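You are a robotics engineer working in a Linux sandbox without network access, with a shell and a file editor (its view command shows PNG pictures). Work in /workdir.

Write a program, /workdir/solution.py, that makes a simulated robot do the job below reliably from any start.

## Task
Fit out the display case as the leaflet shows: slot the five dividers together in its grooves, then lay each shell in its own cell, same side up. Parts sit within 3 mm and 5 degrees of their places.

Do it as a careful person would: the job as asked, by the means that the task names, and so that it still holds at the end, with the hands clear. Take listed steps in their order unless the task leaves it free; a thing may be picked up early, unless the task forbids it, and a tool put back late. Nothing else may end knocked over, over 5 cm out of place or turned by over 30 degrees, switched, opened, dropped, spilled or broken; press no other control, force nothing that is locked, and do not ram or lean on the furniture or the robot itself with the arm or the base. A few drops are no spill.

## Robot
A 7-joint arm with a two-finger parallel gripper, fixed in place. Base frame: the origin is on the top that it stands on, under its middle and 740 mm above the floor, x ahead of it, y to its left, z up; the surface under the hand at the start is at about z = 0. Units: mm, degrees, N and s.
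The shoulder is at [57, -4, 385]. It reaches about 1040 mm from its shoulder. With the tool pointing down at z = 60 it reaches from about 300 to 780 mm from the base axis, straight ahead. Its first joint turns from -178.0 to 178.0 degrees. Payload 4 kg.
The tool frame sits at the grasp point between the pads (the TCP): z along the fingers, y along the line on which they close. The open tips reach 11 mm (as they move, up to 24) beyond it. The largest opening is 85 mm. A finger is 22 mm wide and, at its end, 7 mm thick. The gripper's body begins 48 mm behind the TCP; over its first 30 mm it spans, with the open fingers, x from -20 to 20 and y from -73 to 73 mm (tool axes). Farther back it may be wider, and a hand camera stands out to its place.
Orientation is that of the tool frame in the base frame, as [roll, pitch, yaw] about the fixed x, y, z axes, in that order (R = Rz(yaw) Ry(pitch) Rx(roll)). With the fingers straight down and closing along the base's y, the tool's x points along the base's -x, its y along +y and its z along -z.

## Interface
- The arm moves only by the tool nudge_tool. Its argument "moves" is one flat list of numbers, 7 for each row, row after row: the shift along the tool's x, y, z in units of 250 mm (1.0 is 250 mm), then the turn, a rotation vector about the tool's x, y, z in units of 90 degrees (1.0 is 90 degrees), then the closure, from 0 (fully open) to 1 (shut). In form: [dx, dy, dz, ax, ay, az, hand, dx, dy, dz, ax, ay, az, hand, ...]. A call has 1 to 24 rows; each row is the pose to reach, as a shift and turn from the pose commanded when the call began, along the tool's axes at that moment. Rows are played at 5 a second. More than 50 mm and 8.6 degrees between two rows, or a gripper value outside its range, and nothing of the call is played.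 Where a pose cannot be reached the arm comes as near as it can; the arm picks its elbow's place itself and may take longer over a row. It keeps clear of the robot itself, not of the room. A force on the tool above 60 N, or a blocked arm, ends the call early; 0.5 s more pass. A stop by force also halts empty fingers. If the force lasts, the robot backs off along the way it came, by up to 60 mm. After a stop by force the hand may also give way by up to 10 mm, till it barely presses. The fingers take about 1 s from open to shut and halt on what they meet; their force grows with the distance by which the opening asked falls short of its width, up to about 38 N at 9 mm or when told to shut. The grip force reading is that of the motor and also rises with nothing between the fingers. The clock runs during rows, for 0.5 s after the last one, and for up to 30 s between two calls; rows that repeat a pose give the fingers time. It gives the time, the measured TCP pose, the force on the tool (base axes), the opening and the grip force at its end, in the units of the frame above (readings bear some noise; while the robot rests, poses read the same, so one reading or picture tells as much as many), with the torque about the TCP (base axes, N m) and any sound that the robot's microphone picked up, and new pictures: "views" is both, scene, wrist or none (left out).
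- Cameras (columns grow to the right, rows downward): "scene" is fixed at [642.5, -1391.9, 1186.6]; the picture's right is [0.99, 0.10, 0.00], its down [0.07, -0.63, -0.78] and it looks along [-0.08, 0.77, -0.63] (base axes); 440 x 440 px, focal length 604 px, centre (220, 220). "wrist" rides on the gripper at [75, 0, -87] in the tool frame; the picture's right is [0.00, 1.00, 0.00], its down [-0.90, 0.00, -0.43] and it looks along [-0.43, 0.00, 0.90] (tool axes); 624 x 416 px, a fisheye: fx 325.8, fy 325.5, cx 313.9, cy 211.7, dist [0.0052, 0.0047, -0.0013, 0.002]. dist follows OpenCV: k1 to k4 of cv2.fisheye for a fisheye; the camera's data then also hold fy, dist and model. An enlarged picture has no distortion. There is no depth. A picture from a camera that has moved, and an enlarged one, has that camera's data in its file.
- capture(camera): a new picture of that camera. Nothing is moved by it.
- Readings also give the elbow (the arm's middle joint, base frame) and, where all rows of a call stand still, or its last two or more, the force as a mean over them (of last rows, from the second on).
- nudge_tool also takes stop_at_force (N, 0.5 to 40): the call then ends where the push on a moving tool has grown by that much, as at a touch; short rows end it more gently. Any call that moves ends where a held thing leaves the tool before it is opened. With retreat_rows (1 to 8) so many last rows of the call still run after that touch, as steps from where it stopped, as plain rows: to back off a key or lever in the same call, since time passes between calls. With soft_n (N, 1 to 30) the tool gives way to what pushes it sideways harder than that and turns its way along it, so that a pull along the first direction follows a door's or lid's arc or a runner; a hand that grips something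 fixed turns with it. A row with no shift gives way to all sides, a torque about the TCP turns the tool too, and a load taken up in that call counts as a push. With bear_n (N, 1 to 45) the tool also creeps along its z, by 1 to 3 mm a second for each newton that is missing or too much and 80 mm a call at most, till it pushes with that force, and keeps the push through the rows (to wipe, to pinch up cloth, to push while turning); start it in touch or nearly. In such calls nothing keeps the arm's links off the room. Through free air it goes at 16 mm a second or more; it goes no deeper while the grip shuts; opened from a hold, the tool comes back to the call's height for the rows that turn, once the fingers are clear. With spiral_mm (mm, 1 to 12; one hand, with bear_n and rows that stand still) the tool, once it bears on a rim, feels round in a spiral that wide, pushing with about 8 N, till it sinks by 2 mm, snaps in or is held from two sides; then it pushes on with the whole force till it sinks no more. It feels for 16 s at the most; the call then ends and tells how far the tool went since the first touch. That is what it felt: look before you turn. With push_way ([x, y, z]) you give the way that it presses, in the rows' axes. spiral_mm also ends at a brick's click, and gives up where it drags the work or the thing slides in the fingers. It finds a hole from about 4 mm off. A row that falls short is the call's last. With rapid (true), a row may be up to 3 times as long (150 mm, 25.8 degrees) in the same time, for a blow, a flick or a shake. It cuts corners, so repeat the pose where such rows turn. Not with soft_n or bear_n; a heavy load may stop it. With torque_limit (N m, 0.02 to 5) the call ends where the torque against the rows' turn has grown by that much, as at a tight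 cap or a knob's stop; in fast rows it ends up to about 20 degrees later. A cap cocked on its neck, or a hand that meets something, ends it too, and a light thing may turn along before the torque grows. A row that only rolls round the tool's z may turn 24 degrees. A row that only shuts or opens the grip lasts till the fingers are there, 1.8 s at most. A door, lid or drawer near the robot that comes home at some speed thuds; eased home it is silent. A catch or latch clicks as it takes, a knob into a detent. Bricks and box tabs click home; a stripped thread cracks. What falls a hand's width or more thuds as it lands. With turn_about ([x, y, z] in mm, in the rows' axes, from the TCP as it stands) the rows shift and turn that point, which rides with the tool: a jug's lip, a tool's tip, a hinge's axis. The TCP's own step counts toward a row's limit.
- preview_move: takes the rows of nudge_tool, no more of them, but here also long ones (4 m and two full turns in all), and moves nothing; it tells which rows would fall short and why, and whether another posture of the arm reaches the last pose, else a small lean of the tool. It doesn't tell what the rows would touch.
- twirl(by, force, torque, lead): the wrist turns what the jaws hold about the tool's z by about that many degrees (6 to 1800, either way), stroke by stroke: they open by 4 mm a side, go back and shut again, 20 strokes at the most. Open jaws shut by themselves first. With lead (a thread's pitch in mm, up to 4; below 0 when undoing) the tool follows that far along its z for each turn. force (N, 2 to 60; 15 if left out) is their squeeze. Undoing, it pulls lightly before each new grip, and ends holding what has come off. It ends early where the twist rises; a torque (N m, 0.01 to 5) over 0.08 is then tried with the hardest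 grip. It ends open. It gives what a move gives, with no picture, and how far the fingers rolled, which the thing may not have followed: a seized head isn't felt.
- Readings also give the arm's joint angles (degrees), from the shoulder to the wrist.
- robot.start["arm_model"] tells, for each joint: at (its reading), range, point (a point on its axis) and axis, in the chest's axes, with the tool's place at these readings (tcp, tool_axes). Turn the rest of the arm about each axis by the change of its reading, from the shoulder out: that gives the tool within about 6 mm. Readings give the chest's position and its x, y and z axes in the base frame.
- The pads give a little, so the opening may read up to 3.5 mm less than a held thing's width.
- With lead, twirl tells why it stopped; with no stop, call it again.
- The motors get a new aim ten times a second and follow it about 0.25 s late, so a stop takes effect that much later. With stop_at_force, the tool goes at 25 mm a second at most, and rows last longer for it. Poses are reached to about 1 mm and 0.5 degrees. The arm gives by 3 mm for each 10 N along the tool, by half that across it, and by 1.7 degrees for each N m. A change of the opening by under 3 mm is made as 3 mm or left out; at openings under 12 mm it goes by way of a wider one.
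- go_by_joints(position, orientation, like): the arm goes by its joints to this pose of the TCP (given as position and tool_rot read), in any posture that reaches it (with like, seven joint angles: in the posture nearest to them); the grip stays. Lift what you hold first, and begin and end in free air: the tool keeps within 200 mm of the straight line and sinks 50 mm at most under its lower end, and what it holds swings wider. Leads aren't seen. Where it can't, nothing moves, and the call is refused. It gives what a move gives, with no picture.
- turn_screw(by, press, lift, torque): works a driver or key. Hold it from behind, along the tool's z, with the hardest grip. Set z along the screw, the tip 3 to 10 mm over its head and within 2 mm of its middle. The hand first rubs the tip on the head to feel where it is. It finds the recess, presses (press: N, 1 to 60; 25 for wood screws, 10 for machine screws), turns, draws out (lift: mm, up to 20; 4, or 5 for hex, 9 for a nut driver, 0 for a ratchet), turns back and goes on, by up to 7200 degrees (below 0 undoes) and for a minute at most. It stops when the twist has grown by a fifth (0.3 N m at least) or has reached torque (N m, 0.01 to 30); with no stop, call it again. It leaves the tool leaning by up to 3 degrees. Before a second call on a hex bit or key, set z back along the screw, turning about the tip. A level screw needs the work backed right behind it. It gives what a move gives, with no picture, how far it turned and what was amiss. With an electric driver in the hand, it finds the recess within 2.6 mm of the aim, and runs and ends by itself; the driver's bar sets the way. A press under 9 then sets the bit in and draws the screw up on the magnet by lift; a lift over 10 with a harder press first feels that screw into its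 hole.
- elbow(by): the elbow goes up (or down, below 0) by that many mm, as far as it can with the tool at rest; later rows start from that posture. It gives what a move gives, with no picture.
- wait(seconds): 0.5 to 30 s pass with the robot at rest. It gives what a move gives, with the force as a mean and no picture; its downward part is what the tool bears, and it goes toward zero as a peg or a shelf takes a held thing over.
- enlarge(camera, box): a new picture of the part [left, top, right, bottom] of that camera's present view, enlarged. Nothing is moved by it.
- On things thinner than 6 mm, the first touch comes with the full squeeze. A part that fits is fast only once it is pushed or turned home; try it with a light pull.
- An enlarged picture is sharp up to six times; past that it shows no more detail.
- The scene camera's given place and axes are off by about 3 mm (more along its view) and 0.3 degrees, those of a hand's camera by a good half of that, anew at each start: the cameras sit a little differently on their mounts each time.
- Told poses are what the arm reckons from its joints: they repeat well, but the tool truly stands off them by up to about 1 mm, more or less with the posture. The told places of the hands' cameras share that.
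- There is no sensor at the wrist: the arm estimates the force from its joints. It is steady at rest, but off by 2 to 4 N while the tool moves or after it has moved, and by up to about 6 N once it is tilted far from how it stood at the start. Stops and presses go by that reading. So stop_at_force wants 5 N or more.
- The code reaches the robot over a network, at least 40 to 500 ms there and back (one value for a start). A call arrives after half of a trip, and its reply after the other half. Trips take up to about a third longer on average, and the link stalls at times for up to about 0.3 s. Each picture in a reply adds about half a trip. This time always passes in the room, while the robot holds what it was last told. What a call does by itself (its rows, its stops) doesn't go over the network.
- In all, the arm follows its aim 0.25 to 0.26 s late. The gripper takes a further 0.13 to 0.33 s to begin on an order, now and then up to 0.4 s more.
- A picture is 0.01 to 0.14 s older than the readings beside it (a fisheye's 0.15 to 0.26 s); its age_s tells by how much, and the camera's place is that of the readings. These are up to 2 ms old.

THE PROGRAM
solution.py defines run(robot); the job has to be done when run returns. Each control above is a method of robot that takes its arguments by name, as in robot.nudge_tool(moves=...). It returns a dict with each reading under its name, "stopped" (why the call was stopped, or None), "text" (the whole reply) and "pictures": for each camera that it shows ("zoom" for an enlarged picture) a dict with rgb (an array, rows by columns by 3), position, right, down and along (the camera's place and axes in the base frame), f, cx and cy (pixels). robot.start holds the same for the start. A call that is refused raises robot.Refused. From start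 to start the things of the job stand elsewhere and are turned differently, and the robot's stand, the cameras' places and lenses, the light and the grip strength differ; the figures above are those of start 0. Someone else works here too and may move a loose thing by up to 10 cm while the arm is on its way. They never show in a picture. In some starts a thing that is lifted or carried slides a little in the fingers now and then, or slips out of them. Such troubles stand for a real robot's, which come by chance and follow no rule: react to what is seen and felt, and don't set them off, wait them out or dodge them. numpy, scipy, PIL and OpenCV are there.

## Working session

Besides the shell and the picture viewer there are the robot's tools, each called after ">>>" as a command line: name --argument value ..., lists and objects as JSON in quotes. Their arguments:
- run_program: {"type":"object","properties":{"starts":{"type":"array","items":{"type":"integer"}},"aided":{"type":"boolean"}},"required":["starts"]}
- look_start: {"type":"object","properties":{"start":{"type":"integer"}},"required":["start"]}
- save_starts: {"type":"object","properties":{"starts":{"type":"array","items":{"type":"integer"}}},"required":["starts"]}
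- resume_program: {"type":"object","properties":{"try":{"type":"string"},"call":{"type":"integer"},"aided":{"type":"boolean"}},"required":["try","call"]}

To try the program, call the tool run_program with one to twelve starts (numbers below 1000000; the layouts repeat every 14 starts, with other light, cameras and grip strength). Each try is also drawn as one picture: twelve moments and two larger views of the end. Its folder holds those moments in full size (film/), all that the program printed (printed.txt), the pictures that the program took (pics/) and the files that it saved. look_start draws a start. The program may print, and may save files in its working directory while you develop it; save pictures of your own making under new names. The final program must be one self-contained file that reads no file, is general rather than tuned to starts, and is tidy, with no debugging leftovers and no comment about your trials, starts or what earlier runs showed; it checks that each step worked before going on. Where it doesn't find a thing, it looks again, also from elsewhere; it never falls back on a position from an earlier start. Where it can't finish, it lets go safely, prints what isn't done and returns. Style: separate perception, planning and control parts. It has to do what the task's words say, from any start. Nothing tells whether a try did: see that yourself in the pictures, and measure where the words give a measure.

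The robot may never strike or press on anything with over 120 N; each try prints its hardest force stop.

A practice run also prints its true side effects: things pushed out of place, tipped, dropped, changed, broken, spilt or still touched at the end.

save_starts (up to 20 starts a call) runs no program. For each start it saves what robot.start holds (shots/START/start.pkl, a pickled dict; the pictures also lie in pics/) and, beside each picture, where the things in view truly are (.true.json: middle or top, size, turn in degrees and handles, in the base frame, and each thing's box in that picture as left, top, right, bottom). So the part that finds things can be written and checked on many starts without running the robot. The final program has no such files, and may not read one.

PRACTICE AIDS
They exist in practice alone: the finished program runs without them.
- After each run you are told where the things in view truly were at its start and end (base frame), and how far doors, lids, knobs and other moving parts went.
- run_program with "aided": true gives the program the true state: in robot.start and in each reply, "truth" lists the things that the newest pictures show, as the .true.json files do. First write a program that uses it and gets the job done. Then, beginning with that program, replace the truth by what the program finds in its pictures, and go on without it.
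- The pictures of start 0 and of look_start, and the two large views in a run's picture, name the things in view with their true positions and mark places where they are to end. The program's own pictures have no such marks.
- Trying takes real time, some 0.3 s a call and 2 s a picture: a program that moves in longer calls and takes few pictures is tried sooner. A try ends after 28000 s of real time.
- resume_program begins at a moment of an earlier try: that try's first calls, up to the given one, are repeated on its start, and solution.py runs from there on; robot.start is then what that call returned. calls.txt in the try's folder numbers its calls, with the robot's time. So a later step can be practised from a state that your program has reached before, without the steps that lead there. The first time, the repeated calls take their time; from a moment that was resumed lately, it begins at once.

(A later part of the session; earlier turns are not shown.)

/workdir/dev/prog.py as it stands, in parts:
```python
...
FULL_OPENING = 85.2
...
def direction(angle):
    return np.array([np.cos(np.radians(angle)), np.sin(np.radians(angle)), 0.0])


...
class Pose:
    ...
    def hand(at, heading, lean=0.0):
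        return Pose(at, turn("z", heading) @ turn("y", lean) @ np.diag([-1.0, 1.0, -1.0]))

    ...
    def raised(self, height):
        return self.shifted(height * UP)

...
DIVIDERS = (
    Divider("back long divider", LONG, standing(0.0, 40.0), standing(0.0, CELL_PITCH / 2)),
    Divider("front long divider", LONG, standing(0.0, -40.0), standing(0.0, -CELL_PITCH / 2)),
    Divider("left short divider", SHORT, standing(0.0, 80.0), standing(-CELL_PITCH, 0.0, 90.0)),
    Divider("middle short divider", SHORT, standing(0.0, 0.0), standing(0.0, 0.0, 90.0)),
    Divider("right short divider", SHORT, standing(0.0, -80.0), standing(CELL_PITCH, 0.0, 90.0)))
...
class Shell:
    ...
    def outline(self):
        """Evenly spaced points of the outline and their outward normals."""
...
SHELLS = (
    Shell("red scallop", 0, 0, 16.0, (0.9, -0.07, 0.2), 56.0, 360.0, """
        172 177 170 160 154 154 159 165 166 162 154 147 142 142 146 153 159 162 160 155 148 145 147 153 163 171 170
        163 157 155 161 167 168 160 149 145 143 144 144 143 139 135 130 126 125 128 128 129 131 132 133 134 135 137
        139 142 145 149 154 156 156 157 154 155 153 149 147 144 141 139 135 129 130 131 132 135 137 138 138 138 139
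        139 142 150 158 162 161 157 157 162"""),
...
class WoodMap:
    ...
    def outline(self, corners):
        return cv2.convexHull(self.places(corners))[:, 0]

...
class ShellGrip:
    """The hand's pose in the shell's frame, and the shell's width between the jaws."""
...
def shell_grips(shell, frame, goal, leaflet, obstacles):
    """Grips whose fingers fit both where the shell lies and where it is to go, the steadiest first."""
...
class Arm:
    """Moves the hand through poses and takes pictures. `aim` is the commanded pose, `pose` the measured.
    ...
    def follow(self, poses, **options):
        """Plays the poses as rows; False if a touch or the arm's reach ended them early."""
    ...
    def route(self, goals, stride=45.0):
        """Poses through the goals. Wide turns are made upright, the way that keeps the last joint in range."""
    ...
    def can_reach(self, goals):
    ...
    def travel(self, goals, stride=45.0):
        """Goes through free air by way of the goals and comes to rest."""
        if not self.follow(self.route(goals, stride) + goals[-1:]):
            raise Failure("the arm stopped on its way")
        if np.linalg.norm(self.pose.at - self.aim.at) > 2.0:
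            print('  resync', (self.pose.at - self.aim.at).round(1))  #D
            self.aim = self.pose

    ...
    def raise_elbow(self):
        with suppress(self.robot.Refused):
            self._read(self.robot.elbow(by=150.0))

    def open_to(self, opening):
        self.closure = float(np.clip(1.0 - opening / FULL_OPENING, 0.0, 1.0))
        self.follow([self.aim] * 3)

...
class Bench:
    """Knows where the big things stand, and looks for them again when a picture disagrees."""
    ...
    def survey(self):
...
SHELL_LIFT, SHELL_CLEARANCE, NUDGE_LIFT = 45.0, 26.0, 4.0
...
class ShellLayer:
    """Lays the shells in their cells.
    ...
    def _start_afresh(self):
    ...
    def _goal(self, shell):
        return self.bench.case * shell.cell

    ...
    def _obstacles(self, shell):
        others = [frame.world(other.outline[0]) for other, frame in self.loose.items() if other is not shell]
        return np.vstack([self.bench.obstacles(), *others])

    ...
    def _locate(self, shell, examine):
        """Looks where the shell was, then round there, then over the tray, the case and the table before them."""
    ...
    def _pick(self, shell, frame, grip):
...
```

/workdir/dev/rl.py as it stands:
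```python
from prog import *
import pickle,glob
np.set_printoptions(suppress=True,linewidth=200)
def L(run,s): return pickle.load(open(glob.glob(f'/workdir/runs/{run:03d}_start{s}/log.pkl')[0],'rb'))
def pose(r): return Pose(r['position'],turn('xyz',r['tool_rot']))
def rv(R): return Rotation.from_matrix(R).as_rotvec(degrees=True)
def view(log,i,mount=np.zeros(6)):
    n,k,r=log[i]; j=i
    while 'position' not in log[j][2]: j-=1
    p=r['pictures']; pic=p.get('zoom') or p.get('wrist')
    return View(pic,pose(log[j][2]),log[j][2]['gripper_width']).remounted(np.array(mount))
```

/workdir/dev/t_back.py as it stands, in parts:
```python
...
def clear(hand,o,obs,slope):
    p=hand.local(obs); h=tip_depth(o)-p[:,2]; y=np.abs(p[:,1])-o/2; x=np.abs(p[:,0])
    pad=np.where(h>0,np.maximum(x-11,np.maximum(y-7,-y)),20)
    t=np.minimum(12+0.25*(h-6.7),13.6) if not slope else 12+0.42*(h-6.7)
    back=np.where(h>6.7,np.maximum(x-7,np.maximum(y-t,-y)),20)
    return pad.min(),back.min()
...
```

```bash
cd /workdir/runs; grep -E "^\[(48[0-9]|49[0-2]) " 048_start594/out.txt | cut -c1-220; echo; grep -E "^\[(53[0-9]|540) " 048_start595/out.txt | cut -c1-220; echo; grep -B4 "TRUE 0" 048_start594/out.txt | grep -v SIDE | cut -c1-200
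```

```text
[483 841s]    fit cream turret [725.  262.5] 40.1 0.82 1.0
[485 844s]    grip cream turret -133 10 16.5
[489 854s]    gripped -0.5 [-0.6  0.5  2.3] [-0.3  0.2  0.4] [  9.2  79.5 -29.8  39.3  22.6  61.3  62.1]
[491 858s]   STOP stopped in row 9: the held thing left the tool; the commanded pose is now the measured one [402.1 287.   82.6] [402.7 286.9  82. ] [ 32.2  44.9  -8.  116.9  16.9   9.1   0.7]
[491 858s] cream turret: the arm stopped on its way

[531 851s]    fit cream turret [723.2 263.3] 39.8 0.42 0.98
[533 853s]    grip cream turret -133 10 16.5
[537 863s]    gripped -0.6 [-1.1  0.8  1.4] [-0.1  0.9  0.5] [ 10.2  78.9 -26.3  39.5  18.9  60.9  62.9]
[538 865s]   STOP stopped in row 5: the held thing left the tool; the commanded pose is now the measured one [720.4 260.7  81.4] [721.  260.4  82. ] [ 10.   74.9 -26.6  40.3  18.3  64.   62.5]
[538 865s] cream turret: the arm stopped on its way
[540 868s] DROP cream turret row 0 of 1 [720.4 260.9 100.2]

[2004 3006s]    trace black periwinkle [445.   68.1] 0.72 0.94 11.5
[2008 3009s]    fit black periwinkle [446.2  67.4] -78.5 0.64 0.84
[2008 3009s]    side black periwinkle [0.27 0.37] 0.84
[2008 3009s] TRUE 0
--
[2173 3283s]    trace black periwinkle [443.9  59. ] 0.71 0.95 11.5
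[2177 3286s]    fit black periwinkle [445.   58.4] -78.8 0.61 0.84
[2177 3286s]    side black periwinkle [0.26 0.37] 0.84
[2177 3286s] TRUE 0
--
[2412 3677s]    trace black periwinkle [430.6  82.3] 0.71 0.94 11.6
[2416 3681s]    fit black periwinkle [430.4  82.1] -152.6 0.58 0.94
[2416 3681s]    side black periwinkle [0.13 0.24] 0.94
[2416 3681s] TRUE 0
--
[2608 4003s]    trace black periwinkle [453.4  66.4] 0.71 0.94 11.7
[2612 4006s]    fit black periwinkle [453.3  66.4] -149.3 0.62 0.92
[2612 4006s]    side black periwinkle [0.13 0.22] 0.92
[2612 4006s] TRUE 0
--
[2669 4107s]    trace black periwinkle [434.4  67.1] 0.72 0.95 11.6
[2673 4110s]    fit black periwinkle [434.7  67.1] 24.9 0.59 0.94
[2673 4110s]    side black periwinkle [0.86 0.75] 0.94
[2673 4110s] TRUE 0
```

```bash
cd /workdir/runs; awk -F'[][ ]' '$2>=600 && $2<=1420' 048_start594/out.txt | grep -E "outline grip|gripped|rolled|STOP|TRUE|turret: " | sed -E 's/\[([0-9]+) [0-9]+s\] +/\1 /; s/STOP stopped in row//' | cut -c1-70 | head -130
```

```text
604 gripped -0.7 [-2.3  1.   0.4] [-0.4 -0.4  0.6] [ 28.5  67.3  35.2 
612  8: the force on the tool changed by as much as was asked; the com
613 rolled -60 [ 0.3 -0.6  6. ] 17.2 [-0.2  2.1 -1.2] [-23.4  92.9 -14
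629 TRUE 84
631 outline grip -130 -35 31.3
635  3: the held thing left the tool; the commanded pose is now the me
635 gripped -8.5 [-2.3 -0.5  0.4] [ 0.2 -0.  -0.5] [ 40.4  73.   36.4 
635 cream turret: the fingers missed it
656 TRUE 99
659 outline grip -2 -10 26.4
663 gripped -9.6 [-1.3  1.5 -1.1] [0.4 0.2 0.3] [ 15.3  51.9   5.4 121
663 cream turret: the fingers missed it
722 TRUE 117
724 outline grip 20 0 16.4
728 gripped -0.0 [-1.3  2.6  1.4] [-0.3 -0.2  0.2] [ 27.9  52.3  -6.5 
736 rolled 0 [ 0.2 -0.5  0.3] 16.4 [0.7 0.8 2.2] [  5.   52.4  -7.5 11
748 TRUE 117
751 outline grip -168 -35 17.1
756 gripped -0.7 [-1.9 -0.8 -0.2] [-0.3 -0.4  0.1] [ 29.5  73.2  36.  
764  8: the force on the tool changed by as much as was asked; the com
765 rolled -60 [ 0.2 -0.5  4.4] 16.4 [2.4 0.9 0.8] [-23.3  92.4 -14.3 
781 TRUE 145
787 outline grip -160 -10 32.9
791  2: the held thing left the tool; the commanded pose is now the me
791 gripped -8.5 [1.7 0.6 4.3] [0.4 0.6 1.1] [ 29.2  58.5  29.1 103.8 
791 cream turret: the fingers missed it
808 TRUE 128
810 outline grip -113 -26 28.7
814 gripped -4.8 [-1.7  3.3  9.9] [2.2 1.6 5. ] [ 42.2  64.3  32.3  94
815  3: the held thing left the tool; the commanded pose is now the me
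815 cream turret: the arm stopped on its way
836 TRUE 117
841 outline grip -165 -35 17.1
846 gripped -0.7 [-2.2 -0.3  1.3] [-0.4  0.2 -0.4] [ 30.8  74.9  37.4 
854  8: the force on the tool changed by as much as was asked; the com
855 rolled -60 [-0.3  0.2  4.3] 16.4 [-1.5  1.8  2.8] [-22.3  91.9 -11
871 TRUE 99
873 outline grip -178 -10 31.9
878 gripped -9.9 [ 2.3 -0.8 12.6] [ 3.9 -0.1  8. ] [ 27.9  58.1  31.5 
878 cream turret: the fingers missed it
879  1: the held thing left the tool; the commanded pose is now the me
895 TRUE 84
897 outline grip 0 -26 34.5
901 gripped -9.3 [1.7 5.7 9.1] [2.9 2.5 5. ] [ 32.4  60.2  24.4 139.9 
901 cream turret: the fingers missed it
902  3: the held thing left the tool; the commanded pose is now the me
918 TRUE 128
923 outline grip -142 -35 34.2
927  3: the held thing left the tool; the commanded pose is now the me
927 gripped -7.7 [-2.5 -0.4  1.5] [0.5 0.8 1.2] [ 36.9  73.1  35.7  77
927 cream turret: the fingers missed it
944 TRUE 99
946 outline grip -135 -10 32.9
950 gripped -6.4 [-1.5  2.5 10.1] [2.6 1.4 5. ] [ 31.9  56.4  26.4 107
951  4: the held thing left the tool; the commanded pose is now the me
951 cream turret: the arm stopped on its way
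954  22: the force on the tool changed by as much as was asked; the co
955  1: the force on the tool changed by as much as was asked; the com
974 TRUE 99
976 outline grip -27 -26 17.6
980 gripped -0.8 [-1.5  3.2 -0.2] [ 0.1 -0.4  0.3] [ 48.3  59.9  26.3 
988  8: the force on the tool changed by as much as was asked; the com
989 rolled -60 [ 0.3 -0.1  4.3] 16.8 [ 0.   1.8 -0.5] [-20.9  91.6  -8
1005 TRUE 128
1010 outline grip -180 -35 32.8
1015 gripped -8.4 [ 2.9 -0.4  9.1] [3.1 0.2 3.7] [ 28.   73.5  36.2  7
1015 cream turret: the fingers missed it
1016  2: the held thing left the tool; the commanded pose is now the m
1032 TRUE 84
1034 outline grip -82 -10 17.0
1038 gripped -0.2 [-0.1 -0.4  1.1] [ 0.  -0.4 -0.3] [ 36.8  54.1  19.7
1046  8: the force on the tool changed by as much as was asked; the co
1047 rolled -60 [1.1 0.1 4. ] 16.8 [0.9 1.9 1.3] [-20.5  91.6  -7.8  5
1063 TRUE 117
1068 outline grip -15 -26 17.1
1072 gripped -1.6 [-0.1  3.1  2.3] [-0.   0.4  1.3] [ 47.6  59.9  24.4
1073  3: the held thing left the tool; the commanded pose is now the m
1073 cream turret: the arm stopped on its way
1090 TRUE 117
1092 outline grip -208 -35 17.1
1097 gripped -0.7 [1.3 1.  1.1] [ 0.4 -0.2 -1. ] [-15.4  71.5 -28.8  8
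1106  8: the force on the tool changed by as much as was asked; the co
1107 rolled -60 [0.8 0.3 4.3] 16.4 [-0.4  1.5  0.4] [-26.9  93.9 -24.1
1123 TRUE 128
1125 outline grip -70 -10 19.1
1129 gripped -1.9 [-1.   0.7  2.1] [ 0.1  0.  -0.3] [ 28.5  53.1  14.6
1137  8: the force on the tool changed by as much as was asked; the co
1138 rolled -60 [ 0.5 -0.   4.7] 16.8 [-0.5  2.7  1.2] [-23.4  92.3 -1
1154 TRUE 99
1158 outline grip -162 -26 32.4
1163  3: the held thing left the tool; the commanded pose is now the m
1163 gripped 0.4 [-0.9  0.  -0.5] [ 0.2 -0.  -0.1] [ 35.5  67.4  36.7 
1171  8: the force on the tool changed by as much as was asked; the co
1172 rolled -60 [ 0.5 -0.2  5. ] 22.8 [2.2 2.1 2.9] [-22.4  92.  -12.2
1188 TRUE 99
1194 outline grip -155 -35 27.1
1199 gripped -9.0 [-2.3  1.1  0.6] [-0.1  0.1 -0.2] [ 37.4  73.2  38.3
1199 cream turret: the fingers missed it
1216 TRUE 128
1218 outline grip -18 -10 16.8
1222 gripped 0.8 [0.1 1.7 1. ] [ 0.1  0.5 -0.1] [   8.8   52.8  -13.6 
1232  8: the force on the tool changed by as much as was asked; the co
1233 rolled -60 [-0.2  0.   5.8] 17.2 [1.2 2.9 2.8] [-29.3  95.2 -30.3
1249 TRUE 145
1253 outline grip -160 -26 32.9
1258  1: the held thing left the tool; the commanded pose is now the m
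1258 gripped -3.4 [-1.2 -0.4  0.5] [-0.2  0.3  0.1] [ 36.4  68.   37.1
1266  8: the force on the tool changed by as much as was asked; the co
1267 rolled -60 [ 0.8 -0.3  5.2] 23.7 [-0.5 -0.3  1.1] [-22.1  92.2 -1
1283 TRUE 145
1291 outline grip -153 -35 26.3
1295 gripped -9.9 [-0.1 -1.1  0.7] [0.2 0.1 0.2] [ 38.2  73.3  37.9  7
1295 cream turret: the fingers missed it
1389 cream turret: no place to look from is in reach
1392 STOP REACH [508.  314.1 306.8] [509.4 316.3 320. ] [  61.6   70.2
```

```bash
cd /workdir/runs; for d in 03[0-9]_start* 04[0-9]_start*; do [ -f $d/out.txt ] || continue; grep -A1 -E "the held thing left" $d/out.txt | grep -B1 -E "(scallop|cockle|mussel|clam|whelk|snail|turret|periwinkle|urchin|cowrie|conch|turban): the arm stopped" | head -2 | sed -E 's/; the commanded pose is now the measured one//' | cut -c1-110 | tr '\n' ' ' | sed "s/^\(.\)/$d \1/; s/\(.\)$/\1\n/"; done; echo; grep -h "grip cream turret" 03[4-9]_start*/out.txt 04*_start*/out.txt | awk '{print $6,$7,$8}' | sort | uniq -c; echo; for r in 046 047 048; do grep -h -A2 " side " ${r}_start*/out.txt | grep -E " side |TRUE" | awk '/ side /{n=$5; s=$NF; getline; print n, ($NF==0?"OK":($NF==-1?"??":"wrong")), s}'; done | sort | awk '{a[$1" "$2]=a[$1" "$2]" "$3} END{for(k in a) print k, a[k]}' | sort
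```

```text
037_start556 [653 907s]   STOP stopped in row 7: the held thing left the tool [ 514.3 -149.5   83. ] [418.4 -90.8  82.3] [- [653 907s] tiger cowrie: the arm stopped on its way 
046_start588 [2099 2512s]   STOP stopped in row 10: the held thing left the tool [ 531.5 -111.4   78.4] [479.3  22.3  79.9] [2099 2512s] white cockle: the arm stopped on its way 
046_start589 [408 527s]   STOP stopped in row 3: the held thing left the tool [ 356.9 -268.8   52.4] [ 356.8 -268.3   72.3] [408 527s] blue mussel: the arm stopped on its way 
046_start590 [786 1177s]   STOP stopped in row 5: the held thing left the tool [720.3 260.   82. ] [720.9 259.8  82. ] [15. [786 1177s] cream turret: the arm stopped on its way 
047_start595 [857 1334s]   STOP stopped in row 3: the held thing left the tool [394.2 130.5  50.9] [395.  130.7  73.8] [ 69 [857 1334s] cream turret: the arm stopped on its way 
048_start594 [491 858s]   STOP stopped in row 9: the held thing left the tool [402.1 287.   82.6] [402.7 286.9  82. ] [ 32. [491 858s] cream turret: the arm stopped on its way 
048_start595 [538 865s]   STOP stopped in row 5: the held thing left the tool [720.4 260.7  81.4] [721.  260.4  82. ] [ 10. [538 865s] cream turret: the arm stopped on its way 

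      6 -133 0 16.5
     63 -133 10 16.5
      2 -133 14 16.5
      1 -133 26 16.5
      1 -253 -18 34.7
      1 -265 34 29.6
      1 77 26 20.5

cockle OK  1.0 1.0
cockle wrong  0.78 0.87 0.88 0.94
conch ??  1.0 1.0
cowrie OK  1.0
cowrie wrong  0.68 0.73 0.79 0.84 0.98
it wrong  up up up up up up up up up up
mussel OK  1.0 1.0
mussel wrong  0.7 0.79 1.0
periwinkle OK  0.84 0.84 0.92 0.94 0.94
periwinkle wrong  0.68 0.69 0.71 0.75
scallop OK  1.0
snail OK  1.0 1.0 1.0 1.0 1.0 1.0 1.0 1.0 1.0
snail wrong  0.71 0.72 0.74 0.75
turban ??  1.0 1.0
turret OK  1.0 1.0
turret wrong  0.69 0.69 0.69 0.69 0.71 0.71 0.71 0.72 0.72 0.72 0.73 0.74 0.74 0.76 0.76 0.76 0.76 0.77 0.78
urchin OK  1.0
urchin wrong  1.0
whelk OK  0.98
whelk wrong  0.68 0.68 0.68 0.69 0.69 0.7
```

```bash
cd /workdir/dev; cat > q22.py <<'EOF'
from rl import *
for s in SHELLS:
    o=s.outline[0]; c,a=direction(s.grip),direction(s.grip+90); e=o@c; m=np.mean(o@a)
    print(s.name, 'w',np.ptp(e).round(1),'contacts',(o[e.argmax()]@a-m).round(1),(o[e.argmin()]@a-m).round(1),'mean',m.round(1),'ends',((o@a).min()-m).round(1),((o@a).max()-m).round(1))
EOF
python3 q22.py; cd ../runs; for d in 03[4-9]_start* 04*_start*; do grep -A6 "grip cream turret -133" $d/out.txt | grep -E "gripped|placed" | head -2 | awk '{printf "%s ", $4}'; echo -n "; "; done; cat ../dev/q12.py; ls 048_start595 | head; cd ../dev; python3 q12.py 48 595 530 531 541 542 543 544 545 546 547 548 549 550 551 552
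```

```text
red scallop w 31.4 contacts 3.5 0.1 mean -0.1 ends -15.5 16.1
white cockle w 27.9 contacts -0.6 -0.1 mean -0.7 ends -14.0 15.6
blue mussel w 20.7 contacts -3.7 -3.4 mean -1.4 ends -18.5 21.0
yellow clam w 25.8 contacts 1.1 0.4 mean 0.0 ends -16.7 16.7
orange whelk w 20.1 contacts -1.1 -4.6 mean -1.6 ends -18.8 19.4
violet snail w 20.2 contacts 4.1 -4.9 mean -0.9 ends -14.6 14.7
cream turret w 16.5 contacts -6.5 -1.4 mean -1.3 ends -19.8 21.5
black periwinkle w 21.3 contacts 4.5 -1.7 mean 0.2 ends -13.1 13.8
green urchin w 29.4 contacts -0.2 0.2 mean 0.0 ends -14.7 14.8
tiger cowrie w 23.8 contacts -1.7 -0.6 mean -0.5 ends -17.4 18.2
pink conch w 25.1 contacts 1.9 3.9 mean 1.2 ends -20.6 18.6
teal turban w 21.4 contacts 4.1 9.9 mean -1.2 ends -15.5 13.2
-0.5 -0.5 ; -0.5 -0.5 ; -0.5 -0.5 ; -0.7 -0.7 ; -0.1 -0.1 ; -0.6 -0.6 ; -0.2 -0.2 ; -0.6 -0.6 ; -0.6 -0.6 ; -0.4 -0.4 ; -0.6 -0.6 ; -0.5 -0.5 ; -0.6 -0.6 ; -0.5 -0.1 ; 0.0 0.0 ; -1.3 -0.8 ; -0.5 -0.5 ; -0.1 -0.1 ; ; -0.5 -0.5 ; -0.1 -0.1 ; -0.5 -0.5 ; -0.5 -0.5 ; -0.2 -0.2 ; ; -0.5 -0.5 ; -0.2 -0.5 ; -0.1 -0.1 ; -0.4 -0.4 ; -0.5 -0.2 ; ; -0.1 -0.5 ; -9.2 0.0 ; -9.0 -0.2 ; -0.5 -0.1 ; -0.5 -0.5 ; -0.7 -0.7 ; -0.4 -0.4 ; 0.0 0.0 ; -0.4 -0.1 ; -0.4 -0.4 ; -0.5 -0.5 ; 0.0 0.0 ; -0.5 -0.5 ; 0.0 0.0 ; -0.9 -0.9 ; -0.1 -0.1 ; -0.5 -0.5 ; ; ; ; ; ; ; ; ; ; ; ; ; ; ; ; ; ; ; ; -0.4 0.2 ; ; -0.4 -0.4 ; -0.2 -0.2 ; -0.5 -0.5 ; 0.0 0.0 ; -0.5 -0.2 ; -0.7 0.0 ; -0.7 -0.7 ; -0.5 -0.5 ; -0.5 -0.5 ; -0.5 -0.5 ; -0.6 -9.2 ; -0.1 -0.1 ; -0.2 -0.2 ; -0.5 ; -0.6 -0.8 ; -0.4 -0.4 ; -0.4 -0.4 ; -0.6 -0.6 ; from rl import *
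from util import sheet
import sys
log=L(int(sys.argv[1]),int(sys.argv[2]))
ims=[];lab=[]
for i in map(int,sys.argv[3:]):
    for j in range(i,i-9,-1):
        r=log[j][2]
        if isinstance(r,dict) and r.get('pictures',{}).get('wrist'):
            ims.append(r['pictures']['wrist']['rgb']);lab.append(j);break
sheet(ims,2,labels=lab,size=624)
last=None
for j,(n,k,r) in enumerate(log):
    if isinstance(r,dict):
        for t in r.get('truth',[]):
            if 'case' in t['name']:
                p=np.array([*t['middle'],t.get('turn',t.get('turned',0))])
                if last is None or np.abs(p-last).max()>2.5: print(j,p,t.get('tilt')); last=p
calls.txt
film
film.png
log.pkl
out.txt
pics
printed.txt
solution.pyTraceback (most recent call last):
  File "/workdir/dev/q12.py", line 17, in <module>
    p=np.array([*t['middle'],t.get('turn',t.get('turned',0))])
                 ~^^^^^^^^^^
KeyError: 'middle'
```

```bash
cd /workdir/dev; cat rl.py; cat > q23.py <<'EOF'
from rl import *
for run,st,i in ((48,594,489),(48,595,537),(46,590,785),(48,593,0),(48,597,0)):
    try: log=L(run,st)
    except Exception as e: print(run,st,e); continue
    fs=[r['gripper_force'] for n,k,r in log if isinstance(r,dict) and 'gripper_force' in r]
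    print(run,st,'max force',np.percentile(fs,98))
    if i:
        for j in range(i-1,i+3):
            r=log[j][2]
            if isinstance(r,dict) and 'gripper_force' in r: print('  ',j,log[j][0],r['time_s'],r['position'],r['gripper_width'],r['gripper_force'],r['stopped'], [l for l in r['text'].split('\n') if 'sound' in l or 'thud' in l])
EOF
python3 q23.py; tail -5 ../runs/048_start594/printed.txt; grep -h -E "the held thing left|didn't go|can't get down|slid" ../runs/04[67]_start59[045]/out.txt | cut -c1-130 | head -20
```

```text
from prog import *
import pickle,glob
np.set_printoptions(suppress=True,linewidth=200)
def L(run,s): return pickle.load(open(glob.glob(f'/workdir/runs/{run:03d}_start{s}/log.pkl')[0],'rb'))
def pose(r): return Pose(r['position'],turn('xyz',r['tool_rot']))
def rv(R): return Rotation.from_matrix(R).as_rotvec(degrees=True)
def view(log,i,mount=np.zeros(6)):
    n,k,r=log[i]; j=i
    while 'position' not in log[j][2]: j-=1
    p=r['pictures']; pic=p.get('zoom') or p.get('wrist')
    return View(pic,pose(log[j][2]),log[j][2]['gripper_width']).remounted(np.array(mount))
48 594 max force 34.525999999999996
   488 nudge_tool 851.5 [722.6, 259.3, 36.5] 32.3 0.1 None []
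   489 nudge_tool 853.8 [722.5, 259.7, 37.4] 16.0 27.5 None []
   490 nudge_tool 855.8 [722.7, 259.4, 82.1] 16.0 27.5 None []
   491 nudge_tool 858.5 [402.1, 287.0, 82.6] 6.9 0.1 stopped in row 9: the held thing left the tool; the commanded pose is now the measured one []
48 595 max force 23.543999999999993
   536 nudge_tool 860.8 [720.8, 261.4, 37.1] 32.7 0.1 None []
   537 nudge_tool 862.9 [720.9, 261.3, 37.5] 15.9 18.3 None []
   538 nudge_tool 864.7 [720.4, 260.7, 81.4] 7.6 0.1 stopped in row 5: the held thing left the tool; the commanded pose is now the measured one []
   539 nudge_tool 866.2 [720.4, 260.9, 100.3] 28.4 0.1 None []
46 590 list index out of range
48 593 max force 43.650000000000006
48 597 max force 33.5
[3150 4857s] SHELL teal turban [ 0.8 -0.4] 0.7
[3151 4862s] not done: violet snail, cream turret

[212 310s] right short divider: the arm can't get down to it
[786 1177s]   STOP stopped in row 5: the held thing left the tool; the commanded pose is now the measured one [720.3 260.   82. ] 
[809 1208s]   STOP stopped in row 2: the held thing left the tool; the commanded pose is now the measured one [737.  259.8  55.5] 
[832 1243s]   STOP stopped in row 3: the held thing left the tool; the commanded pose is now the measured one [735.6 273.1  35.9] 
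[955 1378s]   STOP stopped in row 3: the held thing left the tool; the commanded pose is now the measured one [736.1 263.2  89.9] 
[228 369s] right short divider: the arm can't get down to it
[226 351s]   STOP stopped in row 4: the held thing left the tool; the commanded pose is now the measured one [384.9 116.1  60.6] [
[605 974s]   STOP stopped in row 3: the held thing left the tool; the commanded pose is now the measured one [414.9  98.1  31.2] [
[627 1007s]   STOP stopped in row 2: the held thing left the tool; the commanded pose is now the measured one [409.1  99.7  26.3] 
[811 1265s]   STOP stopped in row 3: the held thing left the tool; the commanded pose is now the measured one [410.2 115.   27.5] 
[857 1334s]   STOP stopped in row 3: the held thing left the tool; the commanded pose is now the measured one [394.2 130.5  50.9] 
[881 1369s]   STOP stopped in row 3: the held thing left the tool; the commanded pose is now the measured one [407.9 126.5  27.4] 
[903 1402s]   STOP stopped in row 3: the held thing left the tool; the commanded pose is now the measured one [397.9 128.2  28. ] 
[926 1434s]   STOP stopped in row 2: the held thing left the tool; the commanded pose is now the measured one [395.  134.8  64.6] 
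[985 1518s]   STOP stopped in row 2: the held thing left the tool; the commanded pose is now the measured one [445.6  60.6  69.3] 
[1088 1685s]   STOP stopped in row 3: the held thing left the tool; the commanded pose is now the measured one [411.2  95.   31.9]
[1112 1718s]   STOP stopped in row 3: the held thing left the tool; the commanded pose is now the measured one [402.1  97.4  27.1]
[1141 1763s]   STOP stopped in row 3: the held thing left the tool; the commanded pose is now the measured one [399.9  99.2  27.5]
[1353 2074s]   STOP stopped in row 3: the held thing left the tool; the commanded pose is now the measured one [443.7  77.1  83.6]
```

```bash
cd /workdir/dev; cat build.py; sed -n 486,492p ../runs/048_start594/calls.txt | cut -c1-150; cat > exp5.py <<'EOF'

def _run(robot):
    arm = Arm(robot); arm.closure = 1 - 7.5 / FULL_OPENING
    home = arm.aim
    print('start', arm.opening, arm.pose.at)
    arm.travel([home.raised(8)], 4.0)
    for i in range(6):
        r = robot.wait(seconds=5.0); print('held', r['gripper_width'], r['gripper_force'])
        if i in (0, 5): robot.enlarge(camera='wrist', box=[230, 230, 400, 400])
    for i in range(3):
        ok = arm.follow(arm.route([home.raised(45), home.raised(8)], 12.0)); print('updown', ok, arm.opening, arm.pose.at)
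        robot.enlarge(camera='wrist', box=[230, 230, 400, 400])
EOF
python3 build.py harness exp5
```

```text
import glob,sys
src=''.join(open(f).read() for f in sorted(glob.glob('/workdir/src/[0-9]*.py')))
open('/workdir/dev/prog.py','w').write(src)
if len(sys.argv)>1:
    if sys.argv[1]=='clean': src=''.join(l for l in src.splitlines(True) if not l.rstrip().endswith('#D'))
    extra=''.join(open(f'/workdir/dev/{a}.py').read() for a in sys.argv[1:] if a!='clean')
    open('/workdir/solution.py','w').write(src.rstrip('\n')+'\n'+extra)
486 846.3 s nudge_tool
487 849.5 s nudge_tool
488 851.5 s nudge_tool
489 853.8 s nudge_tool
490 855.8 s nudge_tool
491 858.5 s nudge_tool
492 859.6 s nudge_tool
```

>>> resume_program --try "048_start595" --call 537 --aided true

```text
start 595: the program ran to its end; ended at 865 s after 1 calls; force stops 0; side effects: sea turret is still touched; picture: runs/049_start595/film.png
truly, at the start (base frame, mm): display case middle [386.0, 284.0, 20.0], turned 0.0 degrees; long divider middle [80.0, 263.0, 19.0], turned 3.0 degrees; long divider middle [76.0, 343.0, 19.0], turned 3.0 degrees; short divider middle [81.0, 223.0, 19.0], turned 3.0 degrees; short divider middle [78.0, 303.0, 19.0], turned 3.0 degrees; short divider middle [74.0, 383.0, 19.0], turned 3.0 degrees; scallop shell middle [660.0, 326.0, 16.0], turned 74.0 degrees; cockle shell middle [724.0, 202.0, 19.0], turned 89.0 degrees; mussel shell middle [596.0, 388.0, 16.0], turned 98.0 degrees; clam shell middle [660.0, 264.0, 16.0], turned 113.0 degrees; whelk shell middle [724.0, 388.0, 18.0], turned 72.0 degrees; snail shell middle [596.0, 202.0, 19.0], turned 65.0 degrees; turret shell middle [724.0, 264.0, 16.0], turned 100.0 degrees; periwinkle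 shell middle [660.0, 388.0, 18.0], turned 85.0 degrees; urchin shell middle [596.0, 264.0, 18.0], turned 76.0 degrees; tiger cowrie shell middle [724.0, 326.0, 18.0], turned 111.0 degrees
truly, at the end (base frame, mm): display case middle [386.0, 284.0, 20.0], turned 0.0 degrees; long divider middle [386.0, 269.0, 19.0], turned 0.0 degrees; long divider middle [386.0, 330.0, 19.0], turned 0.0 degrees; short divider middle [447.0, 299.0, 19.0], turned 90.0 degrees; short divider middle [386.0, 299.0, 19.0], turned 90.0 degrees; short divider middle [325.0, 299.0, 19.0], turned 90.0 degrees; scallop shell middle [295.0, 360.0, 16.0], turned 59.0 degrees; cockle shell middle [356.0, 360.0, 19.0], turned 60.0 degrees; mussel shell middle [416.0, 361.0, 16.0], turned 60.0 degrees; clam shell middle [478.0, 360.0, 16.0], turned 59.0 degrees; whelk shell middle [296.0, 300.0, 18.0], turned 58.0 degrees; snail shell middle [356.0, 300.0, 19.0], turned 61.0 degrees; turret shell middle [724.0, 264.0, 16.0], turned 97.0 degrees; periwinkle shell middle [660.0, 388.0, 18.0], turned 85.0 degrees; urchin shell middle [596.0, 264.0, 18.0], turned 76.0 degrees; tiger cowrie shell middle [724.0, 326.0, 18.0], turned 111.0 degrees
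<run_path>.Failure: the arm stopped on its way
[1 864s]
```

```bash
cd /workdir/runs; head -8 049_start595/out.txt | cut -c1-250; ls 049_start595/film
```

```text
[0 0s] start 15.9 [721.  261.2  37.3]
[1 864s]   STOP stopped in row 3: the held thing left the tool; the commanded pose is now the measured one [720.9 261.2  45.3] [721.  261.2  45.3] [ 10.1  78.1 -26.3  39.8  18.8  61.4  62.8]
[1 864s] Traceback (most recent call last):
  File "solution.py", line 2523, in run
    try: _run(rec)
         ~~~~^^^^^
  File "solution.py", line 2533, in _run
    arm.travel([home.raised(8)], 4.0)
00_0s.png
01_38s.png
02_74s.png
03_99s.png
04_143s.png
05_197s.png
06_275s.png
07_381s.png
08_532s.png
09_632s.png
10_743s.png
11_865s.png
```

```bash
cd /workdir/dev; python3 - <<'EOF'
from rl import *
log=L(49,595)
for n,k,r in log: print(n, r['text'][:600] if isinstance(r,dict) else r)
EOF
cat harness.py; grep -n "def fingertips_at" -A12 ../src/40_plan.py
```

```text
start time_s: 862.9
position: [721.0, 261.2, 37.3]
tool_rot: [180.0, -9.8, 86.8]
wrist_force: [-1.1, 0.8, 1.4]
mean force: [-1.12, 0.85, 1.23]
ft_torque: [-0.3, -0.06, -0.23]
gripper_width: 15.9
gripper_force: 18.6
joint angles: [10.2, 78.9, -26.3, 39.5, 18.9, 60.9, 62.9]
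elbow: [467.1, 67.1, 468.9]
joints allow a turn about the tool's z of: [260.0, -120.0]
chest position: [-0.2, 0.2, 384.8]
chest axes: [[1.0, 0.0, 0.0], [0.0, 1.0, 0.0], [0.0, 0.0, 1.0]]
nudge_tool time_s: 864.5
position: [720.9, 261.2, 45.3]
tool_rot: [180.0, -9.8, 86.8]
wrist_force: [-1.7, 0.6, 1.4]
ft_torque: [-0.22, -0.17, -0.45]
gripper_width: 7.6
gripper_force: 0.1
joint angles: [10.1, 78.1, -26.3, 39.8, 18.8, 61.4, 62.8]
elbow: [466.0, 66.0, 474.0]
joints allow a turn about the tool's z of: [260.0, -120.0]
chest position: [-0.2, 0.2, 384.8]
chest axes: [[1.0, 0.0, 0.0], [0.0, 1.0, 0.0], [0.0, 0.0, 1.0]]
stopped in row 3: the held thing left the tool; the commanded pose is now the measured one


import pickle, sys, traceback
_run = run
class _Rec:
    def __init__(s, robot):
        s._r = robot; s.start = robot.start; s.Refused = robot.Refused; s.log = [('start', {}, robot.start)]; s.t = 0
    def __getattr__(s, name):
        f = getattr(s._r, name)
        def g(**k):
            try: r = f(**k)
            except s.Refused as e:
                s.log.append((name, k, str(e))); raise
            s.log.append((name, k, r)); s.t = r.get('time_s', s.t); return r
        return g
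class _Out:
    def __init__(s, rec): s.f = open('out.txt', 'w'); s.rec = rec; s.new = True
    def write(s, t):
        if s.new: s.f.write(f'[{len(s.rec.log)-1} {s.rec.t:.0f}s] ')
        s.f.write(t); s.new = t.endswith('\n'); s.f.flush()
    def flush(s): pass
def run(robot):
    rec = _Rec(robot); old = sys.stdout; sys.stdout = _Out(rec); np.set_printoptions(suppress=True, linewidth=200)
    try: _run(rec)
    except Exception: print(traceback.format_exc())
    finally:
        sys.stdout = old; pickle.dump(rec.log, open('log.pkl', 'wb'))
    print(''.join(open('out.txt').readlines()[-2:])[-300:])
23:def fingertips_at(point, heading, lean, opening):
24-    """The hand with the lowest corners of its fingertips at the height of `point`, about that point."""
25-    middle = point + PAD_WIDTH / 2 * abs(np.sin(np.radians(lean))) * UP
26-    return Pose.hand(middle, heading, lean) * Pose([0.0, 0.0, -tip_depth(opening)])
27-
28-
29-def viewpoints(point, height, case, lean):
30-    """Hand poses with the camera above `point` and the hand away from the leaflet, easy ones first.
31-
32-    Later ones look from further out or further in, for a point that is too near or too far.
33-    """
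34-    radial = (point - FIRST_JOINT_AXIS) * [1, 1, 0]
35-    toward_easy = np.sign(EASY_RADIUS - np.linalg.norm(radial)) * direction(bearing(radial))
```

View /workdir/runs/049_start595/film.png

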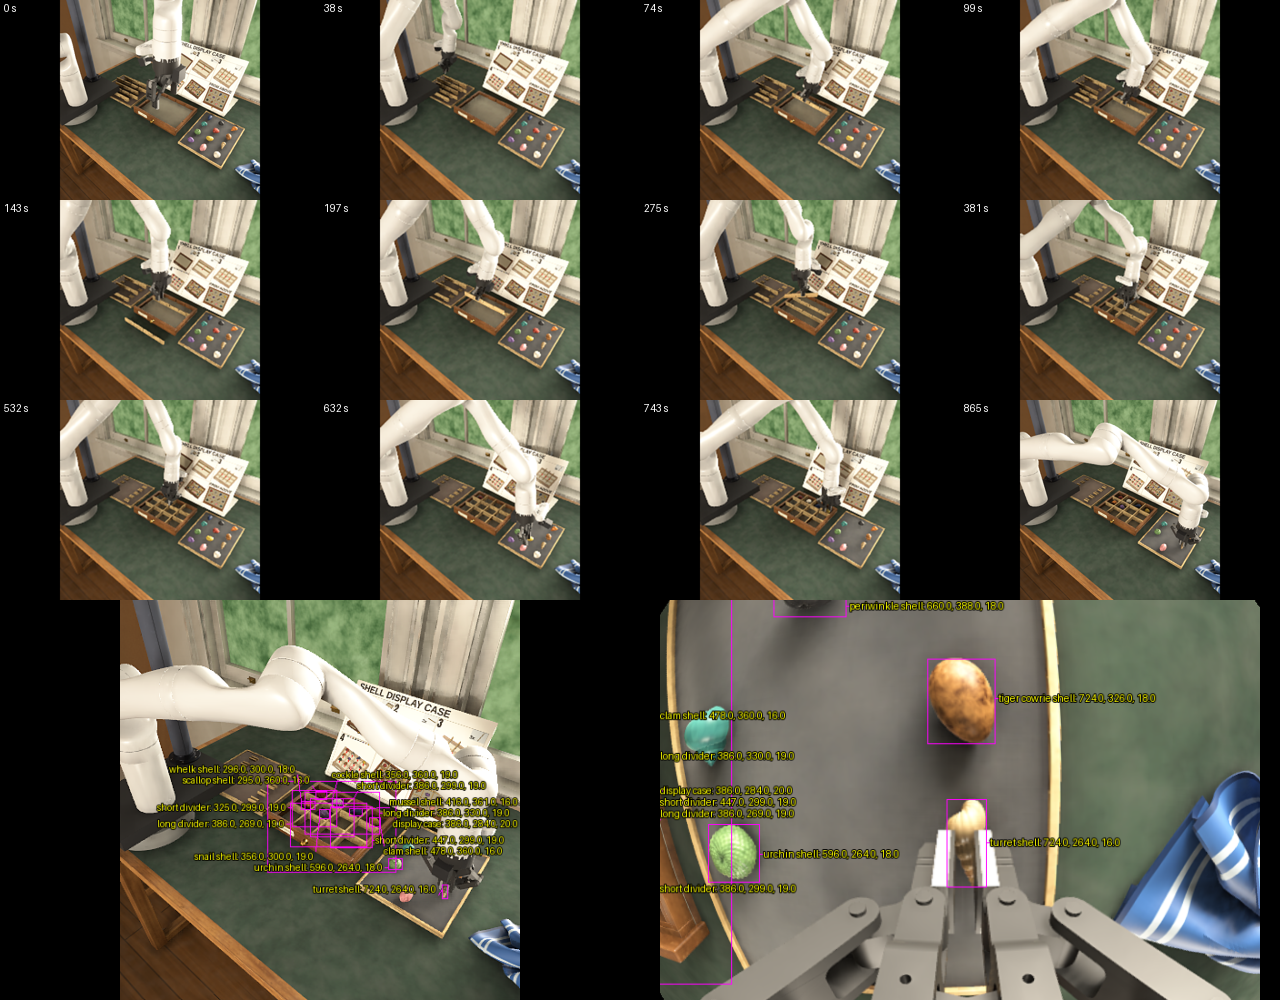

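```bash
cd /workdir/dev; cat > exp5.py <<'EOF'

def _run(robot):
    bench = Bench(Arm(robot)); arm = bench.arm; bench.survey()
    bench.seated = set(DIVIDERS)
    L = ShellLayer(bench); L._start_afresh()
    for shell in SHELLS:
        out = []
        for rise in (-2.0, 0.0, 1.5, 3.0, 4.5):
            try:
                frame = L._locate(shell, L._inspect); goal = L._goal(shell); arm.raise_elbow()
                for grip in islice(shell_grips(shell, frame, goal, bench.leaflet, L._obstacles(shell)), 30):
                    pick, place = frame * grip.hand, goal * grip.hand
                    above = pick.raised(SHELL_LIFT)
                    if arm.can_reach([above, pick, above, place.raised(SHELL_LIFT), place]): break
                g = ShellGrip(grip.hand.raised(rise), grip.width)
                try: L._pick(shell, frame, g)
                except Failure: pass
                home = arm.aim; w0 = arm.opening; dz = arm.pose.at[2] - (frame * g.hand).at[2]; fz = arm.force[2]
                arm.follow([home.raised(2.0)] + [home.raised(3.0)] * 20); w1 = arm.opening; held = arm.is_holding
                out.append(f'{rise}: {w0 - grip.width:.1f}>{w1 - grip.width:.1f} (dz {dz:.1f} f {fz:.0f})')
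                if held: arm.follow([home] * 2)
                arm.open_to(grip.width + 12); arm.travel([home.raised(SHELL_LIFT)], 15.0)
                if not held: break
            except Failure as f:
                out.append(str(f)); L.fallen.clear(); break
        print('MARGIN', shell.name, round(grip.hand.heading), round(grip.hand.lean), ' | '.join(out))
EOF
python3 build.py harness exp5
```

```text
(no output)
```

>>> run_program --starts '[595,593]' --aided true

```text
start 595: the program ran to its end; ended at 1466 s after 863 calls; force stops 0; side effects: none; picture: runs/050_start595/film.png
truly, at the start (base frame, mm): display case middle [386.0, 284.0, 20.0], turned 0.0 degrees; long divider middle [80.0, 263.0, 19.0], turned 3.0 degrees; long divider middle [76.0, 343.0, 19.0], turned 3.0 degrees; short divider middle [81.0, 223.0, 19.0], turned 3.0 degrees; short divider middle [78.0, 303.0, 19.0], turned 3.0 degrees; short divider middle [74.0, 383.0, 19.0], turned 3.0 degrees; scallop shell middle [660.0, 326.0, 16.0], turned 74.0 degrees; cockle shell middle [724.0, 202.0, 19.0], turned 89.0 degrees; mussel shell middle [596.0, 388.0, 16.0], turned 98.0 degrees; clam shell middle [660.0, 264.0, 16.0], turned 113.0 degrees; whelk shell middle [724.0, 388.0, 18.0], turned 72.0 degrees; snail shell middle [596.0, 202.0, 19.0], turned 65.0 degrees; turret shell middle [724.0, 264.0, 16.0], turned 100.0 degrees; periwinkle shell middle [660.0, 388.0, 18.0], turned 85.0 degrees; urchin shell middle [596.0, 264.0, 18.0], turned 76.0 degrees; tiger cowrie shell middle [724.0, 326.0, 18.0], turned 111.0 degrees
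truly, at the end (base frame, mm): display case middle [386.0, 284.0, 20.0], turned 0.0 degrees; long divider middle [80.0, 263.0, 19.0], turned 3.0 degrees; long divider middle [76.0, 343.0, 19.0], turned 3.0 degrees; short divider middle [81.0, 223.0, 19.0], turned 3.0 degrees; short divider middle [78.0, 303.0, 19.0], turned 3.0 degrees; short divider middle [74.0, 383.0, 19.0], turned 3.0 degrees; scallop shell middle [660.0, 322.0, 16.0], turned 90.0 degrees; cockle shell middle [721.0, 203.0, 19.0], turned 90.0 degrees; mussel shell middle [598.0, 388.0, 16.0], turned 100.0 degrees; clam shell middle [661.0, 263.0, 16.0], turned 110.0 degrees; whelk shell middle [726.0, 389.0, 18.0], turned 51.0 degrees; snail shell middle [595.0, 203.0, 19.0], turned 69.0 degrees; turret shell middle [722.0, 265.0, 16.0], turned 97.0 degrees; periwinkle shell middle [662.0, 388.0, 18.0], turned 92.0 degrees; urchin shell middle [595.0, 264.0, 18.0], turned 79.0 degrees; tiger cowrie shell middle [725.0, 327.0, 18.0], turned 101.0 degrees
[859 1456s]    gripped -0.1 [-1.  -0.5  3.5] [ 0.5  1.  -1.2] [29.6 66.9 -4.6 63.3  5.7 49.7 10.1]
[863 1466s] MARGIN teal turban -162 0 -2.0: 0.5>0.5 (dz -0.9 f 2) | 0.0: 0.2>0.2 (dz -1.7 f 1) | 1.5: 0.2>0.2 (dz -0.5 f 4) | 3.0: 0.2>0.2 (dz -1.4 f 2) | 4.5: -0.1>-0.1 (dz -1.2 f 4)

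start 593: the program ran to its end; ended at 1262 s after 875 calls; force stops 0; side effects: none; picture: runs/050_start593/film.png
truly, at the start (base frame, mm): display case middle [455.0, -71.0, 20.0], turned -48.0 degrees; long divider middle [218.0, 140.0, 19.0], turned -48.0 degrees; long divider middle [278.0, 193.0, 19.0], turned -48.0 degrees; short divider middle [189.0, 113.0, 19.0], turned -48.0 degrees; short divider middle [248.0, 166.0, 19.0], turned -48.0 degrees; short divider middle [308.0, 220.0, 19.0], turned -48.0 degrees; scallop shell middle [697.0, -236.0, 16.0], turned 29.0 degrees; cockle shell middle [655.0, -369.0, 19.0], turned 44.0 degrees; mussel shell middle [696.0, -147.0, 16.0], turned 53.0 degrees; clam shell middle [654.0, -280.0, 16.0], turned 68.0 degrees; whelk shell middle [786.0, -238.0, 18.0], turned 27.0 degrees; snail shell middle [564.0, -279.0, 19.0], turned 20.0 degrees; turret shell middle [699.0, -325.0, 16.0], turned 55.0 degrees; periwinkle shell middle [741.0, -193.0, 18.0], turned 40.0 degrees; urchin shell middle [608.0, -235.0, 18.0], turned 31.0 degrees; tiger cowrie shell middle [743.0, -282.0, 18.0], turned 66.0 degrees
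truly, at the end (base frame, mm): display case middle [455.0, -71.0, 20.0], turned -48.0 degrees; long divider middle [218.0, 140.0, 19.0], turned -48.0 degrees; long divider middle [278.0, 193.0, 19.0], turned -48.0 degrees; short divider middle [189.0, 113.0, 19.0], turned -48.0 degrees; short divider middle [248.0, 166.0, 19.0], turned -48.0 degrees; short divider middle [308.0, 220.0, 19.0], turned -48.0 degrees; scallop shell middle [695.0, -236.0, 16.0], turned 31.0 degrees; cockle shell middle [647.0, -341.0, 19.0], turned 48.0 degrees; mussel shell middle [694.0, -147.0, 16.0], turned 58.0 degrees; clam shell middle [653.0, -281.0, 16.0], turned 66.0 degrees; whelk shell middle [786.0, -235.0, 18.0], turned 21.0 degrees; snail shell middle [564.0, -279.0, 19.0], turned 21.0 degrees; turret shell middle [696.0, -322.0, 16.0], turned 47.0 degrees; periwinkle shell middle [742.0, -194.0, 18.0], turned 44.0 degrees; urchin shell middle [607.0, -233.0, 18.0], turned 33.0 degrees; tiger cowrie shell middle [742.0, -278.0, 18.0], turned 55.0 degrees
[871 1253s]    gripped -0.3 [0.5 1.8 1.9] [-0.4  0.4 -0.5] [-17.3  66.    0.9  65.2  -1.3  48.9  19.1]
[875 1262s] MARGIN teal turban -162 0 -2.0: -0.3>-0.3 (dz -0.9 f 4) | 0.0: -0.3>-0.3 (dz 0.0 f 2) | 1.5: -0.3>-0.3 (dz 0.1 f 2) | 3.0: -0.3>-0.3 (dz -0.8 f 1) | 4.5: -0.3>-0.3 (dz -0.5 f 2)
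```

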